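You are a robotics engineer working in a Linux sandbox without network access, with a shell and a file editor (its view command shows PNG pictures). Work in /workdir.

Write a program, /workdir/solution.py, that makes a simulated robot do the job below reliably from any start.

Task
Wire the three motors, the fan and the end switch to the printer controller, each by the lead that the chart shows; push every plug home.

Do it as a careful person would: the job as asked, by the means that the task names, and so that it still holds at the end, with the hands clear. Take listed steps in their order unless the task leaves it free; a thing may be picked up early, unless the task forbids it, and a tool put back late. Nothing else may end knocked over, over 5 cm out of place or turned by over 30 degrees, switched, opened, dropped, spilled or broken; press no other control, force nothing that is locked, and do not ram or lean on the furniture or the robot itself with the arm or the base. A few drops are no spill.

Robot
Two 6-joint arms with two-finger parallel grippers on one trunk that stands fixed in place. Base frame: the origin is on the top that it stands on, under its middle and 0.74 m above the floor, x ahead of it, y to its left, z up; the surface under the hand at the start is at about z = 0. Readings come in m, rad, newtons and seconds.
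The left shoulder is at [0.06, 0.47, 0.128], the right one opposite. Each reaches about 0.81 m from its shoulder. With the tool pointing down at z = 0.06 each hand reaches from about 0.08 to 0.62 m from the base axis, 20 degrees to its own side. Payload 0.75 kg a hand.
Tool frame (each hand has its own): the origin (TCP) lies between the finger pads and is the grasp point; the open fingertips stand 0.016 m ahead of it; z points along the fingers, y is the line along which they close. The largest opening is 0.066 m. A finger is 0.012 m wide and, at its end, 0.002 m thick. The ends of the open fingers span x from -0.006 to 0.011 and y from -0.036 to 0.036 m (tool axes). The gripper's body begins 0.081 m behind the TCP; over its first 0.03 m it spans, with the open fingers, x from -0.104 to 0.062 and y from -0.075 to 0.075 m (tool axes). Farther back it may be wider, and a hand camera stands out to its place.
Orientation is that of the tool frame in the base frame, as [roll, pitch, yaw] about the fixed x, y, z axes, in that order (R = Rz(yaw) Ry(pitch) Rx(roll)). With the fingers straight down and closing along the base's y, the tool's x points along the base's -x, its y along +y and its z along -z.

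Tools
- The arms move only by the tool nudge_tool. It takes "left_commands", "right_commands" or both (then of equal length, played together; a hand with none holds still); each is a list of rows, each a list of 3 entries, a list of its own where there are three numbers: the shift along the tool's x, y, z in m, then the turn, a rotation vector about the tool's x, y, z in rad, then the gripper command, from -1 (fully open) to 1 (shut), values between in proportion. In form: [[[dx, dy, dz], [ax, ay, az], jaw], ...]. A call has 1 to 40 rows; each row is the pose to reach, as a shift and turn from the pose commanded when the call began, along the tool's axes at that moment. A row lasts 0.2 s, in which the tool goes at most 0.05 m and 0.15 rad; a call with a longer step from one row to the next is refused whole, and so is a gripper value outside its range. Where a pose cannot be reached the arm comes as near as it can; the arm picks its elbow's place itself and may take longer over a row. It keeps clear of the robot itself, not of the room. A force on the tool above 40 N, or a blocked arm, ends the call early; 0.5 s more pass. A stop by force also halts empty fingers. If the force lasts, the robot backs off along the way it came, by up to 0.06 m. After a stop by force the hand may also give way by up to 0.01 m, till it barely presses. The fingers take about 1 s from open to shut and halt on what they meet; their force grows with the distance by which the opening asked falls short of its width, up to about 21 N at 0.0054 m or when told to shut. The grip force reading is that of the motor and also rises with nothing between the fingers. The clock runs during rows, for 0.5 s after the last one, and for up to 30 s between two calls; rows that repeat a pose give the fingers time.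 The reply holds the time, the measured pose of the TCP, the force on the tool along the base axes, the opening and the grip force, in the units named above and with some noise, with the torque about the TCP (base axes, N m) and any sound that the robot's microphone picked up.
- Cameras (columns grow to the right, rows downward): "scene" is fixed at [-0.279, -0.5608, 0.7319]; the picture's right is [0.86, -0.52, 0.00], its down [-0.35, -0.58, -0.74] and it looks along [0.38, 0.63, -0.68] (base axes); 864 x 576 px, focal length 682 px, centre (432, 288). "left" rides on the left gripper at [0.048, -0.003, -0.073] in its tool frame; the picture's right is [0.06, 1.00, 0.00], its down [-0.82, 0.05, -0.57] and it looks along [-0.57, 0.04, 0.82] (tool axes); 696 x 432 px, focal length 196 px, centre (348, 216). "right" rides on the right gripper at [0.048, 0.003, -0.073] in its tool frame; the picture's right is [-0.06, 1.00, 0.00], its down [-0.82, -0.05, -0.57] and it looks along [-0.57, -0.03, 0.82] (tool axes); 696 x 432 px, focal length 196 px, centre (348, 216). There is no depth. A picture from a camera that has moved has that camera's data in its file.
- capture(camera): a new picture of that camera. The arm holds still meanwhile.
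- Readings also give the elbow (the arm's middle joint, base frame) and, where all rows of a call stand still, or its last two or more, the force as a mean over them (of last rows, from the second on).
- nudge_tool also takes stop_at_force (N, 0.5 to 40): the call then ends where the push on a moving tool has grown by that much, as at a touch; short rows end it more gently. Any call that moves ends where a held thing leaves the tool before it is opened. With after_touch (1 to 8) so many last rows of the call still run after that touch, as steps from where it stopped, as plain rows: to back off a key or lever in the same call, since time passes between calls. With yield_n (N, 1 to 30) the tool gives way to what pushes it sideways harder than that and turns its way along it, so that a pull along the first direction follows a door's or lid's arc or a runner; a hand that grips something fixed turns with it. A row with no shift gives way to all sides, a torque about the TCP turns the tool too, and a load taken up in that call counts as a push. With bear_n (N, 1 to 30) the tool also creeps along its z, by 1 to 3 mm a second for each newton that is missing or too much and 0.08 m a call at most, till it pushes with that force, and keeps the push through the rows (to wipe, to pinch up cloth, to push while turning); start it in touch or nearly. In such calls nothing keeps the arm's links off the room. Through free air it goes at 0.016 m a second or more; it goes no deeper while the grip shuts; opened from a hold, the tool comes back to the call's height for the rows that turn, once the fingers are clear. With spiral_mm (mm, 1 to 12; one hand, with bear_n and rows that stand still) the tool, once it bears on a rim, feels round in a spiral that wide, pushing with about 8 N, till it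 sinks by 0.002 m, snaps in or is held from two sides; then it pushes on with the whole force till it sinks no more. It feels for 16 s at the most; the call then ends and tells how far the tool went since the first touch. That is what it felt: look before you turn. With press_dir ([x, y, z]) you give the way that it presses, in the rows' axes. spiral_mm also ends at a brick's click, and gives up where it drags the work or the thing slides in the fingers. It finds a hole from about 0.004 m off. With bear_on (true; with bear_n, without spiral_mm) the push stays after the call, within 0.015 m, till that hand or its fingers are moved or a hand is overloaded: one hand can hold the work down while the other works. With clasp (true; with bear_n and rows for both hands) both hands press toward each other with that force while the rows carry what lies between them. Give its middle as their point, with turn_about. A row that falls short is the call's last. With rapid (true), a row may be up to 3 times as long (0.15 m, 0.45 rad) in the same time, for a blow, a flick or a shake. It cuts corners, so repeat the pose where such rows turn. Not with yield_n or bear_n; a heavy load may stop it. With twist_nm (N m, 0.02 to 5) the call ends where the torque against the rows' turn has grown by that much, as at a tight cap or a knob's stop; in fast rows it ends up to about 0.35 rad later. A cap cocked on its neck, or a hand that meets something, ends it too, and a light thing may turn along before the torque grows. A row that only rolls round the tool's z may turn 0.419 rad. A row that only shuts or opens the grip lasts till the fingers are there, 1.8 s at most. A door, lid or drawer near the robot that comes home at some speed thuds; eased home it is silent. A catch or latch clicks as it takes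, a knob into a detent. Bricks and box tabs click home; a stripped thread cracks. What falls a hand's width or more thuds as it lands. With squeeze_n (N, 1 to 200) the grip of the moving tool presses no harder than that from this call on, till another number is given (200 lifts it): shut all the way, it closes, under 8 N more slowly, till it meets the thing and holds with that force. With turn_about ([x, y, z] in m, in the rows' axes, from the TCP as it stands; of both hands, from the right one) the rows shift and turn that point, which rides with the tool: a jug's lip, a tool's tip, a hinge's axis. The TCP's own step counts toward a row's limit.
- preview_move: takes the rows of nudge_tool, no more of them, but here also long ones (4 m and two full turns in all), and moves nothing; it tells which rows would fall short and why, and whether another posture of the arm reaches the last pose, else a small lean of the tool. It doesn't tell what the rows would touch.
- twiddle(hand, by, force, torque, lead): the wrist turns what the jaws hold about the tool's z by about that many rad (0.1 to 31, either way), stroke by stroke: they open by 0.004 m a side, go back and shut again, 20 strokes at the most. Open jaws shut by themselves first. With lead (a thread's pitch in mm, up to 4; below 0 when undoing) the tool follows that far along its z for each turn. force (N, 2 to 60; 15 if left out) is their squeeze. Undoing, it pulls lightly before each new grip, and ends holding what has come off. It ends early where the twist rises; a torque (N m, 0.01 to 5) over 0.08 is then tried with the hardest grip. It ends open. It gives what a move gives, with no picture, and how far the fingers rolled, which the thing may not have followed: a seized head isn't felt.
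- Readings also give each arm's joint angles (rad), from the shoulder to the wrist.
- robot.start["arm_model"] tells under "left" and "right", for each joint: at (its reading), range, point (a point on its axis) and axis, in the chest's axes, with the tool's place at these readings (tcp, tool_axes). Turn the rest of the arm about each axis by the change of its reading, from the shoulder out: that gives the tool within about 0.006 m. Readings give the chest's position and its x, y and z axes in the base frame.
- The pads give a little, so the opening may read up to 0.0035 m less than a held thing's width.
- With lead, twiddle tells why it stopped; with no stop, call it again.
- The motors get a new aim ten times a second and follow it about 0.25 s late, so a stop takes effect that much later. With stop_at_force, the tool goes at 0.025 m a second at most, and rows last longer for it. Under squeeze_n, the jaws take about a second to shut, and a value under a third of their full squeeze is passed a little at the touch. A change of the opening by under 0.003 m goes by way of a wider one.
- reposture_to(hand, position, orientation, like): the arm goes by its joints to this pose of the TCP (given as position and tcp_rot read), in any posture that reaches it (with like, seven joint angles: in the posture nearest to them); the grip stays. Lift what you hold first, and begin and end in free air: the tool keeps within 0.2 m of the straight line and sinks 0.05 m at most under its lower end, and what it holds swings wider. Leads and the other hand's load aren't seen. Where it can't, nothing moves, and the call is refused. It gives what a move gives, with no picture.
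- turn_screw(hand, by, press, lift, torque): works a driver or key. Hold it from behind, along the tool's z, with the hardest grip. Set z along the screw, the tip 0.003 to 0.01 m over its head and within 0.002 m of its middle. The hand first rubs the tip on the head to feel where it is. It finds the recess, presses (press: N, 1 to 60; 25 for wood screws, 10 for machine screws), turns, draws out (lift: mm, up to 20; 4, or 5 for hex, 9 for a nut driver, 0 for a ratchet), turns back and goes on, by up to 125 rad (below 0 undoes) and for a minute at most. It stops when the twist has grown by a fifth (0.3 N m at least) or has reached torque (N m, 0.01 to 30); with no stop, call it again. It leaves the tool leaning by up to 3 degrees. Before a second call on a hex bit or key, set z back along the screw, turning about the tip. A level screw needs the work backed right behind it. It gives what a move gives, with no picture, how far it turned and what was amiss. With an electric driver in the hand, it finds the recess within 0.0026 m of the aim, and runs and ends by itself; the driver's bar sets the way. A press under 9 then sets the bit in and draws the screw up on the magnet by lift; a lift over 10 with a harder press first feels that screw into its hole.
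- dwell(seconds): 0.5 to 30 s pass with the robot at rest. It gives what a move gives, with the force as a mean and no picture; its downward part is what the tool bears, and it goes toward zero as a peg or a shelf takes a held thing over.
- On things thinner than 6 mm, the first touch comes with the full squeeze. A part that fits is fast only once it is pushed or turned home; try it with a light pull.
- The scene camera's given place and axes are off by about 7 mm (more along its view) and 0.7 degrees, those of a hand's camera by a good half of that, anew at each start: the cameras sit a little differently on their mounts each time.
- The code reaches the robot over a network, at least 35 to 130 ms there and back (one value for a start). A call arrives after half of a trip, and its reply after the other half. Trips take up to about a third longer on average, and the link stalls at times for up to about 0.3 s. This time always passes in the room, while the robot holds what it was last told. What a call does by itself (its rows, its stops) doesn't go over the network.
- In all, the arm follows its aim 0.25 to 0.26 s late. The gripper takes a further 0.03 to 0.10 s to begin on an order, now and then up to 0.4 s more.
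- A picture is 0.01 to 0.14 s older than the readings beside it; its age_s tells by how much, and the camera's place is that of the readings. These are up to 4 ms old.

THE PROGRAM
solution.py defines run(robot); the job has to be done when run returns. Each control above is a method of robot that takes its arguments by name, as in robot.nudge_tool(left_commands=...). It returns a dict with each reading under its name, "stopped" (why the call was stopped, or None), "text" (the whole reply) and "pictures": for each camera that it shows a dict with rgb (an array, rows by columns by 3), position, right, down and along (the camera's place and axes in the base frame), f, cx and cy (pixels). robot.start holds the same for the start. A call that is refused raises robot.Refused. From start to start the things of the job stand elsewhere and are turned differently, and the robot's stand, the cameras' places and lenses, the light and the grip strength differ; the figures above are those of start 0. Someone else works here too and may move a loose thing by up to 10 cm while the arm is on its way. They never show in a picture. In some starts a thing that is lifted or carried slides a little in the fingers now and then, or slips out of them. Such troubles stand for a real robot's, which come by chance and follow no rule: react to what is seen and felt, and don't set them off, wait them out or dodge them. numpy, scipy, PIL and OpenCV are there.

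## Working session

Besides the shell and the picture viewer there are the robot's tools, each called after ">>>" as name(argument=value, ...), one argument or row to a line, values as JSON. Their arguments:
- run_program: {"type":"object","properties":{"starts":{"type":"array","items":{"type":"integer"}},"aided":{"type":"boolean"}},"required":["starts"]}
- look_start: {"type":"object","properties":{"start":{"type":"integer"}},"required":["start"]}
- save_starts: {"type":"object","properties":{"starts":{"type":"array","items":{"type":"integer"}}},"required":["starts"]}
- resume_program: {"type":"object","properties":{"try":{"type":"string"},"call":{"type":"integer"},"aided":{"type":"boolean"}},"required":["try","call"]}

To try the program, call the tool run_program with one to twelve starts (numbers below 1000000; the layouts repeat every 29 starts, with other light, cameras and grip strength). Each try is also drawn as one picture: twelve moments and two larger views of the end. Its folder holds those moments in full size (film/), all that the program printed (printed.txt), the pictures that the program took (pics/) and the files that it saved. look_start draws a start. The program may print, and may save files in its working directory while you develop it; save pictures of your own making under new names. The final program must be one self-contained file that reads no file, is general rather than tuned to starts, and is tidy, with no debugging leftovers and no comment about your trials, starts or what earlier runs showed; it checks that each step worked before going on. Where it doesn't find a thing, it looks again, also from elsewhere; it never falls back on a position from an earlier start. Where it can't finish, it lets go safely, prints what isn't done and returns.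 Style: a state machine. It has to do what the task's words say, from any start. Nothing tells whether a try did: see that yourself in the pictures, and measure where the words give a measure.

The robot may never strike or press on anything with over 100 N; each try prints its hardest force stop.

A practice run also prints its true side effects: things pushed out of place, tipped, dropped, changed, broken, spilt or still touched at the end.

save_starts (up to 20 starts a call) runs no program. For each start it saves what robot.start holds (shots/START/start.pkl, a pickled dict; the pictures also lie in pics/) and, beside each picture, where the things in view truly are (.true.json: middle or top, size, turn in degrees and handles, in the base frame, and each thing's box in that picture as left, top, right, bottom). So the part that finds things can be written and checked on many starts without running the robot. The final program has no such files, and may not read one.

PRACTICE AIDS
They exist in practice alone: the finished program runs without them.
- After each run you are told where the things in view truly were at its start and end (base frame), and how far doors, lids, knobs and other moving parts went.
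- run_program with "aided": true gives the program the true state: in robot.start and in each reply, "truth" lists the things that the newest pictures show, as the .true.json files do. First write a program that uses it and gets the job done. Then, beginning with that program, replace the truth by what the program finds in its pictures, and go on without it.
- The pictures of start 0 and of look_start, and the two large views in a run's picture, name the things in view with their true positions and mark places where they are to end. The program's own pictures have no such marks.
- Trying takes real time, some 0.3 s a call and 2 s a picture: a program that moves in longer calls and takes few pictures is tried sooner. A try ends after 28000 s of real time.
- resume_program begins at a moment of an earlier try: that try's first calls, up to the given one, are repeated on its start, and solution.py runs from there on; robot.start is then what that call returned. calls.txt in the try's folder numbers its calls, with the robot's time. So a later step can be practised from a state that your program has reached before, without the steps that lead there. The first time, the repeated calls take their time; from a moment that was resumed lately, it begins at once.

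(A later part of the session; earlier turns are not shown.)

```bash
cd /workdir; cat src/b_vision.py exp1.py dev.py lib.py mont.py
```

```text
# ---------------------------------------------------------------- pictures

def camera_pose(picture):
    axes = np.array([picture["right"], picture["down"], picture["along"]], float).T
    return Pose(picture["position"], Rotation.from_matrix(axes).as_matrix())


def sample(image, points):
    """The image at sub-pixel places (NaN outside of it)."""
    grid = (points.reshape(points.shape[0], -1, 2) - 0.5).astype(np.float32)
    values = cv2.remap(image, grid, None, cv2.INTER_LINEAR, borderValue=np.nan)
    return values.reshape(points.shape[:-1])


class View:
    """A hand camera's picture, balanced so that the table is white, and where it was taken from."""

    def __init__(self, picture, pose):
        self.pose, self.f = pose, picture["f"]
        self.centre = np.array([picture["cx"], picture["cy"]])
        rgb = picture["rgb"].astype(np.float32)
        table = rgb[:150:2, ::2].reshape(-1, 3)
        level = table.min(1)
        self.rgb = rgb / np.maximum(np.median(table[level >= np.median(level)], 0), 1.0)
        red, green, blue = np.moveaxis(self.rgb, 2, 0)
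        self.chroma = np.dstack([red - (green + blue) / 2, np.float32(0.866) * (green - blue)])
        self.brightest = np.maximum(np.maximum(red, green), blue)
        self.whiteness = np.minimum(np.minimum(red, green), blue)
        self.saturation = cv2.magnitude(self.chroma[..., 0], self.chroma[..., 1]) / (self.brightest + 0.08)

    def project(self, points, pose=None):
        pose = pose or self.pose
        local = (np.asarray(points) - pose.p) @ pose.R
        return self.centre + self.f * local[..., :2] / np.maximum(local[..., 2:], 1e-3)

    def rays(self, pixels):
        flat = (np.asarray(pixels, float) - self.centre) / self.f
        return np.concatenate([flat, np.ones_like(flat[..., :1])], -1) @ self.pose.R.T

    def at_height(self, pixels, z):
        rays = self.rays(pixels)
        return self.pose.p + rays * (z - self.pose.p[2]) / np.minimum(rays[..., 2:], -1e-3)

    def scale(self, points):
        """Pixels to a metre at these points."""
        return self.f / np.maximum((np.asarray(points) - self.pose.p) @ self.pose.R[:, 2], 1e-3)

    def shows(self, points, margin=4):
        pixels = self.project(points)
        return np.all((pixels > margin) & (pixels < 2 * self.centre - margin), -1)

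    def tint(self, colour, strictness=1.0):
        """How strongly each pixel has this colour."""
        cos, sin = np.cos(HUES[colour] * DEG), np.sin(HUES[colour] * DEG)
        turned = cv2.transform(self.chroma, np.array([[cos, sin], [-sin, cos]]))
        return (turned[..., 0] - np.float32(strictness) * np.abs(turned[..., 1])).clip(0)

    def mask(self, colour):
        return (self.tint(colour, 2.25) > 0) & (self.saturation > 0.2)


Fit = collections.namedtuple("Fit", "pose share swell")


def fit_edges(view, image, outline, start, spread, reaches, hidden=None, swell=(0.0, 0.15)):
    """Moves a model so that its edges lie on those of the image.

    outline(eye) lists the model's edges, spread is how far the model may shift and turn in its own
    axes, and hidden(pose, pixels) marks places to leave out. swell is the expected value and the
    spread of the pixels by which blur moves the edges outward. The fit's share tells how much of
    the outline was found where the model has it."""
    spread, step = np.r_[spread, swell[1]], np.zeros(7)
    fractions = np.array([0.14, 0.32, 0.5, 0.68, 0.86])
    for reach in reaches:
        pose = start.nudged(step)
        first, last, inner, sign = map(np.array, zip(*outline(pose.inverse()(view.pose.p))))
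        points = first[:, None] + (last - first)[:, None] * fractions[:, None]
        pixels = view.project(pose(points))
        along = pixels[:, -1] - pixels[:, 0]
        length = np.linalg.norm(along, axis=1) + 1e-6
        normal = along[:, ::-1] * [1, -1] / length[:, None]
        normal *= (sign * np.sign(((pixels[:, 0] - view.project(pose(inner))) * normal).sum(1)))[:, None]
        across = np.arange(-reach - 2, reach + 2.01, 0.25)
        beside = along[:, None] * np.array([-0.08, 0.0, 0.08])[:, None]
        profile = sample(image, pixels[:, :, None, None] + beside[:, None, :, None]
                         + normal[:, None, None, None] * across[:, None]).mean(2)
        drop, across = np.nan_to_num(profile[..., :-4] - profile[..., 4:]), across[2:-2]
        best = np.argmax(drop * np.exp(-0.5 * (across / reach) ** 2) * (np.abs(across) <= reach), -1)
        peak = np.take_along_axis(drop, best[..., None], -1)
        mass = (drop - 0.3 * peak).clip(0) * (np.abs(across - across[best][..., None]) <= 1.5)
        found = pixels + normal[:, None] * ((mass * across).sum(-1) / (mass.sum(-1) + 1e-9))[..., None]
        usable = np.repeat(np.minimum(length / 12, 1.0)[:, None], len(fractions), 1)
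        if hidden:
            usable *= ~hidden(pose, pixels)
        strength = (peak[..., 0] / (0.25 * np.percentile(peak, 80) + 1e-6) - 0.3).clip(0, 1)
        weight = (usable * strength).ravel()

        def misses(x):
            gap = view.project(start.nudged(x)(points)) - found
            return (gap * normal[:, None]).sum(-1).ravel() + swell[0] + x[6]

        miss, slope = jacobian(misses, step)
        change = np.zeros(7)
        for tolerance in (reach, reach / 2, max(reach / 4, 0.35)):
            robust = weight / (1 + ((miss + slope @ change) / tolerance) ** 2) / 0.4 ** 2
            change = -np.linalg.solve(slope.T * robust @ slope + np.diag(spread ** -2),
                                      slope.T * robust @ miss + step / spread ** 2)
        step = step + change
    good = (np.abs(miss + slope @ change) < 0.8) * weight
    return Fit(start.nudged(step), good.sum() / (usable.sum() + 1e-6), swell[0] + step[6])


# ---------------------------------------------------------------- plugs

def fit_plug(view, colour, start, spread, reaches=(4, 3, 2, 1.5), swell=(-0.1, 0.2)):
    def behind_boot(pose, pixels):
        root, end = view.project(pose([[-BODY[0], 0, 0], [-BODY[0] - BOOT - 0.01, 0, 0]]))
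        along = (((pixels - root) @ (end - root)) / ((end - root) @ (end - root) + 1e-6)).clip(0, 1)
        gap = np.linalg.norm(pixels - root - along[..., None] * (end - root), axis=-1)
        return gap < 0.0042 * view.scale(pose.p) + 0.5

    return fit_edges(view, view.tint(colour), lambda eye: box_outline(np.zeros(3), BODY, eye, FILLET),
                     start, spread, reaches, behind_boot, swell)


def lying(x, y, yaw, on_edge=False):
    return Pose([x, y, BODY[1] if on_edge else BODY[2]], yawed(yaw) @ turn([on_edge * np.pi / 2, 0, 0]))


def match_body(view, evidence, guess):
    """The lying pose near a guessed place whose silhouette best covers the evidence, and its score."""
    scale = view.scale(guess)
    zoom = min(1.0, 900.0 / scale)
    middle = view.project(guess)
    half = int(np.abs(view.project(guess + box_corners([0.016, 0.016, 0.008])) - middle).max() * zoom) + 3
    slack = int(0.010 * scale * zoom) + 1
    wide = half + slack
    warp = np.array([[zoom, 0, wide - (middle[0] - 0.5) * zoom], [0, zoom, wide - (middle[1] - 0.5) * zoom]])
    patch = cv2.warpAffine(evidence, warp, (2 * wide + 1, 2 * wide + 1))
    ring = np.ones((2 * max(1, round(0.0025 * scale * zoom)) + 1,) * 2, np.uint8)
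    best = (-1.0, None)
    for yaw, on_edge in itertools.product(np.arange(0, 180, 12) * DEG, (False, True)):
        pose = lying(guess[0], guess[1], yaw, on_edge)
        hull = cv2.convexHull((((view.project(pose(box_corners(BODY - 0.0003))) - middle) * zoom + half)
                               * 16).astype(np.int32))
        inside = cv2.fillConvexPoly(np.zeros((2 * half + 1,) * 2, np.uint8), hull, 255, cv2.LINE_AA, 4)
        around = cv2.dilate(inside, ring) - inside
        template = (inside / inside.sum() - around / max(around.sum(), 1)).astype(np.float32)
        _, score, _, place = cv2.minMaxLoc(cv2.matchTemplate(patch, template, cv2.TM_CCORR))
        score -= 0.02 * on_edge
        if score > best[0]:
            spot = view.at_height(view.project(pose.p) + (np.array(place) - slack) / zoom, pose.p[2])
            best = (score, lying(spot[0], spot[1], yaw, on_edge))
    return best


def nose_first(view, pose):
    """Turns a plug's pose round if its dark boot lies where its white nose should."""
    reach = BODY[0] + np.array([0.003, 0.005, 0.007])
    places = np.array([[[sign * r, 0, 0] for r in reach] for sign in (1, -1)])
    ahead, behind = np.nan_to_num(sample(view.brightest, view.project(pose(places))), nan=0.6).min(1)
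    if ahead < behind:
        pose = Pose(pose.p, yawed(np.pi) @ pose.R)
    return pose, abs(ahead - behind)


class Plug:
    def __init__(self, colour, pose, score):
        self.colour, self.pose, self.score = colour, pose, score

    @property
    def on_edge(self):
        return abs(self.pose.R[2, 2]) < abs(self.pose.R[2, 1])


def find_plugs(view, colours, on_table):
    """The plugs that lie on the table; on_table(point) tells where to look."""
    plugs = []
    rows, columns = np.indices(view.whiteness.shape)
    ground = view.at_height(np.stack([columns, rows], -1) + 0.5, BODY[2])
    scale = view.scale(ground)
    region = on_table(ground) & (scale > 380)
    for colour in colours:
        mask = view.mask(colour) & region
        if mask.sum() < 30:
            continue
        typical = np.percentile(view.saturation[mask], 70)
        mask &= view.saturation > 0.55 * typical
        evidence = np.where(mask, 1.0, 0.5 * (view.saturation > 0.3) * ~view.mask(colour)).astype(np.float32)
        thickness = cv2.distanceTransform(mask.astype(np.uint8), cv2.DIST_L2, 5) / scale
        for _ in range(6):
            row, column = np.unravel_index(np.argmax(thickness), thickness.shape)
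            if thickness[row, column] < 0.0038:
                break
            seed = ground[row, column]
            score, pose = match_body(view, evidence, seed)
            cv2.circle(thickness, (int(column), int(row)), int(0.008 * scale[row, column]), 0, -1)
            if score < 0.55:
                continue
            outline = cv2.convexHull(view.project(pose(box_corners(BODY + 0.002))).astype(np.int32))
            cv2.fillConvexPoly(thickness, outline, 0)
            pose, contrast = nose_first(view, pose)
            pose, share, _ = fit_plug(view, colour, pose, [0.003, 0.0015, 0.0015, 0.05, 0.05, 0.2] if abs(pose.R[2, 2]) > 0.5
                                      else [0.003, 0.0015, 0.0015, 0.05, 0.2, 0.05])
            if share > 0.35 and view.shows(pose(box_corners(BODY)), 0).all():
                plugs.append(Plug(colour, pose, score * share * min(1.0, 0.5 + 2 * contrast)))
    return plugs


# ---------------------------------------------------------------- sockets

def find_mouths(view):
    """Pixels in the middle of dark oblongs that are framed in white, with their areas."""
    grey = cv2.resize(view.whiteness, None, fx=2, fy=2, interpolation=cv2.INTER_CUBIC)
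    white = cv2.dilate(cv2.GaussianBlur(grey, (0, 0), 1.5), np.ones((25, 25), np.uint8))
    mouths = []
    for level in (0.5, 0.33, 0.66):
        count, labels, stats, middles = cv2.connectedComponentsWithStats(
            (grey < level * white).astype(np.uint8), connectivity=4)
        for k in range(1, count):
            x, y, w, h, area = stats[k]
            if not 24 < area < 2600 or w < 0.7 * h or area < 0.45 * w * h or min(x, y) == 0:
                continue
            middle = (middles[k] + 0.5) / 2
            if any(np.linalg.norm(middle - other[:2]) < 3 for other in mouths):
                continue
            blob = np.argwhere(labels[y:y + h, x:x + w] == k)[:, ::-1].astype(np.int32)
            if area < 0.85 * cv2.contourArea(cv2.convexHull(blob)) or white[y + h // 2, x] < 0.4:
                continue
            mouths.append(np.r_[middle, area / 4])
    return np.array(mouths).reshape(-1, 3)


def socket_outline(width):
    mouth = np.array([[0, -1, -1], [0, 1, -1], [0, 1, 1], [0, -1, 1]]) * [0, width / 2, MOUTH_HEIGHT / 2]
    return lambda eye: (box_outline(COLLAR * [1, 0, 0], COLLAR, eye)
                        + [(mouth[k - 1], mouth[k], np.zeros(3), -1.0) for k in range(4)])


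def fit_socket(view, start, width, spread=0.0008, hidden=None):
    return fit_edges(view, view.whiteness, socket_outline(width), start, [spread] * 3 + [0.004] * 3,
                     (2, 1.5, 1.5), hidden, (0.0, 0.3))


def match_mouths(view, mouths, points, prior):
    """Pairs the mouths in a picture with the sockets at these points, for a camera whose pose has
    the covariance prior. Returns {socket: mouth} and the camera's pose that fits them."""
    def pixels(step):
        return view.project(points, view.pose.moved(step))

    sight = points - view.pose.p
    area = 0.010 * MOUTH_HEIGHT * view.scale(points) ** 3 * np.abs(sight[:, 0]) / view.f
    sized = np.abs(np.log(mouths[None, :, 2] / area[:, None])) < 0.9

    def distances(step, covariance):
        predicted, slope = jacobian(pixels, step)
        spread = slope @ covariance @ slope.transpose(0, 2, 1) + 0.8 ** 2 * np.eye(2)
        miss = mouths[None, :, :2] - predicted[:, None]
        distance = np.einsum("sma,sab,smb->sm", miss, np.linalg.inv(spread), miss)
        return np.where(sized, distance, np.inf), np.log(np.linalg.det(spread))

    def settle(pairs, step):
        for _ in range(2):
            miss, slope = jacobian(
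                lambda x: (pixels(x)[list(pairs)] - mouths[list(pairs.values()), :2]).ravel() / 0.8, step)
            covariance = np.linalg.inv(slope.T @ slope + np.linalg.inv(prior))
            step = step - covariance @ (slope.T @ miss + np.linalg.solve(prior, step))
        return step, covariance

    best = ({}, view.pose, 0.0)
    first, size = distances(np.zeros(6), prior)
    for socket, mouth in np.argwhere(first < 14):
        if best[0].get(socket) == mouth:
            continue
        pairs, merit, step = {socket: mouth}, 16 - first[socket, mouth] - size[socket], np.zeros(6)
        while True:
            step, covariance = settle(pairs, step)
            distance, sizes = distances(step, covariance)
            cost = np.where(distance < 14, distance + sizes[:, None], np.inf)
            cost[list(pairs)], cost[:, list(pairs.values())] = np.inf, np.inf
            a, b = np.unravel_index(np.argmin(cost), cost.shape)
            if cost[a, b] > 16:
                break
            pairs[a], merit = b, merit + 16 - cost[a, b]
        if merit > best[2]:
            best = (pairs, view.pose.moved(step), merit)
    return best[:2]
def calibrate(arms,survey):
    for h in HANDS: arms[h].move(Pose([.22,SIDE[h]*.36,.2],attitude(0,0)))
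    for h in HANDS:
        a=arms[h]; s=SIDE[h]
        for k,(x,y,z,yaw,t) in enumerate(((.22,.13,.12,-12,45),(.25,0,.09,40,45),(.24,-.01,.15,20,30),(.16,.1,.08,-40,0),(.25,.24,.1,25,20))):
            a.move(Pose([x,s*y,z],attitude(s*yaw*DEG,t*DEG))); v=a.look()
            f=survey.sight(h,v,6 if not survey.sightings else 2)
            print(h,k,{int(i):w for i,w in sorted(f.items())},survey.state[24:],np.sqrt(np.diag(survey.doubt(h,v.joints)))*1e3)
        print(a.errors[:6]/DEG,a.errors[6:9]*1e3,a.errors[9:]/DEG, 'lag',a.lag.T*1e3)
        a.move(Pose([.22,s*.36,.2],attitude(0,0)))
def run(robot):
    arms={h:Arm(robot,h) for h in HANDS}; survey=Survey(arms); calibrate(arms,survey)
    for h,col,socks in (('left','blue',(1,4)),('right','yellow',(8,6))):
      a=arms[h]
      for n,si in enumerate(socks):
        T=[t for t in _LOG[0][2]['truth'] if t['name']==col+' plug']
        t=T[n%len(T)]; P=lying(*t['centre'][:2],(t['yaw']+90)*DEG)
        def grasp(P): 
            R=attitude(P.yaw,20*DEG); return Pose([*P.p[:2],0.0165],R).moved(-.005*yawed(P.yaw)[:,0])
        G=grasp(P); a.move(Pose([*a.pose.p[:2],.1],a.pose.R),G.moved(UP*.08),G.moved(UP*.045),opening=.03)
        v=a.look(); pl=find_plugs(v,[col],lambda g:g[...,0]<.33-.05*(np.abs(g[...,1]-survey.row.p[1]+.04)<.36))
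        p=min(pl,key=lambda p:np.linalg.norm(p.pose.p-P.p)); print('plug',p.pose.p,p.pose.yaw/DEG,p.score,[(t['centre'],t['yaw']+90) for t in robot.truth if t['name']==col+' plug'])
        G=grasp(p.pose)
        for dz in (.016,.004,0):
            a.move(G.moved(UP*dz),pace=.015); print(' err',a.pose.to(G.moved(UP*dz))*1e3,a.force)
        a.grip(0,2); v=a.look(); print('width',a.width)
        st=lying(*p.pose.p[:2],p.pose.yaw); f=fit_plug(v,col,st,[.003,.003,.0002,.02,.005,.1],swell=(-.1,.5)); held=v.tool.inverse()@f.pose; sw=f.swell
        print('held',held.p*1e3,angle_of(attitude(0,20*DEG)@held.R)/DEG,f.share,f.swell)
        S=survey.socket(si)
        def at(gap): return S.nudged([-BODY[0]-NOSE-gap,0,0])@held.inverse()
        a.move(a.pose.moved(UP*.055),at(.05).moved(UP*.035),at(.04),at(.018)); print(' err',a.pose.to(at(.018))*1e3)
        v=a.look(); f=fit_plug(v,col,v.tool@held,[.001,.0005,.001,.01,.04,.02],swell=(sw,.03)); held=v.tool.inverse()@f.pose
        print('held',held.p*1e3,angle_of(attitude(0,20*DEG)@held.R)/DEG,f.share,f.swell)
        f=fit_socket(v,S,.0135 if col=='blue' else .0085); print('socket',S.to(f.pose)*1e3,f.share,f.swell); S=f.pose
        for gap in (.012,.008,.005,.002):
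            a.move(at(gap),hold=0); print(' err',gap,a.pose.to(at(gap))*1e3,a.force,(a.aim-a.joints)*1e3)
        a.look()
        for gap in (-.002,-.005,-.008,-.012,-.016,-.022,-.028,-.034):
            a.move(at(gap),free=False,hold=1); print(' push',gap,S.to(a.pose@held.nudged([BODY[0]+NOSE,0,0]))*1e3,a.force,(a.aim-a.joints)*1e3)
        v=a.look(); print([(t['centre'],t['yaw']+90,t['tilt']) for t in robot.truth if t['name']==col+' plug'],S.p)
        a.move(a.pose,free=False); a.grip(.028); a.move(a.pose.moved([-.01,0,.02]),a.pose.moved([-.01,0,.06])); a.look();print([(t['centre'],t['yaw']+90,t['tilt']) for t in robot.truth if t['name']==col+' plug'],S.p)
      a.move(Pose([.22,SIDE[h]*.36,.2],attitude(0,0)))


# ---- practice harness
import pickle as _pk, time as _tm, traceback as _tb, builtins as _bi
_LOG = []; _TXT = open('notes.txt', 'w'); _ROB = []
def print(*a):
    _bi.print('[%d %.0fs]' % (len(_LOG), _ROB[0].t if _ROB else 0), *a, file=_TXT, flush=True)
np.set_printoptions(linewidth=200, suppress=True, precision=4)
class _Rec:
    def __init__(s, r):
        s._r = r; s.start = r.start; s.Refused = r.Refused; s.t = 0; s._put('start', {}, r.start); _ROB.append(s)
    def _put(s, name, kw, rep):
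        rep = dict(rep); s.t = rep.get('time_s', s.t); s.truth = rep.get('truth') or getattr(s, 'truth', None)
        rep['pictures'] = {c: dict(p, rgb=cv2.imencode('.png', p['rgb'])[1].tobytes()) for c, p in rep.get('pictures', {}).items()}
        extra = [l for l in rep.get('text', '').split('\n') if not l.startswith(('left', 'right', 'chest', 'time_s', 'taken'))]
        st = [getattr(a, 'errors').copy() for a in _ARMS]
        _LOG.append((name, kw, rep, st))
        if extra and name != 'preview_move': print('   <<', name, extra)
    def __getattr__(s, name):
        def call(**kw):
            rep = getattr(s._r, name)(**kw); s._put(name, kw, rep); return rep
        return call
_ARMS = []
_init = Arm.__init__
def _init2(self, *a):
    _init(self, *a); _ARMS.append(self)
Arm.__init__ = _init2
_run = run
def run(robot):
    t = _tm.process_time()
    try:
        _run(_Rec(robot))
    except Exception:
        print(_tb.format_exc()); _bi.print('CRASH')
    print('cpu', _tm.process_time() - t)
    _pk.dump(_LOG, open('log.pkl', 'wb'))
import glob,pickle,sys
for _f in sorted(glob.glob('/workdir/src/[a-y]_*.py')): exec(compile(open(_f).read(),_f,'exec'))
np.set_printoptions(linewidth=200,suppress=True,precision=4)
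import sys,cv2,numpy as np
def mont(files,cols,out,scale=1.0,crop=None):
    ims=[]
    for f in files:
        im=cv2.imread(f) if isinstance(f,str) else f
        if crop: im=im[crop[1]:crop[3],crop[0]:crop[2]]
        im=cv2.resize(im,None,fx=scale,fy=scale,interpolation=cv2.INTER_CUBIC if scale>1 else cv2.INTER_AREA)
        ims.append(im)
    H=max(i.shape[0] for i in ims);W=max(i.shape[1] for i in ims)
    ims=[cv2.copyMakeBorder(i,0,H-i.shape[0],0,W-i.shape[1],cv2.BORDER_CONSTANT) for i in ims]
    while len(ims)%cols: ims.append(np.zeros_like(ims[0]))
    cv2.imwrite(out,np.vstack([np.hstack(ims[i:i+cols]) for i in range(0,len(ims),cols)]))
```

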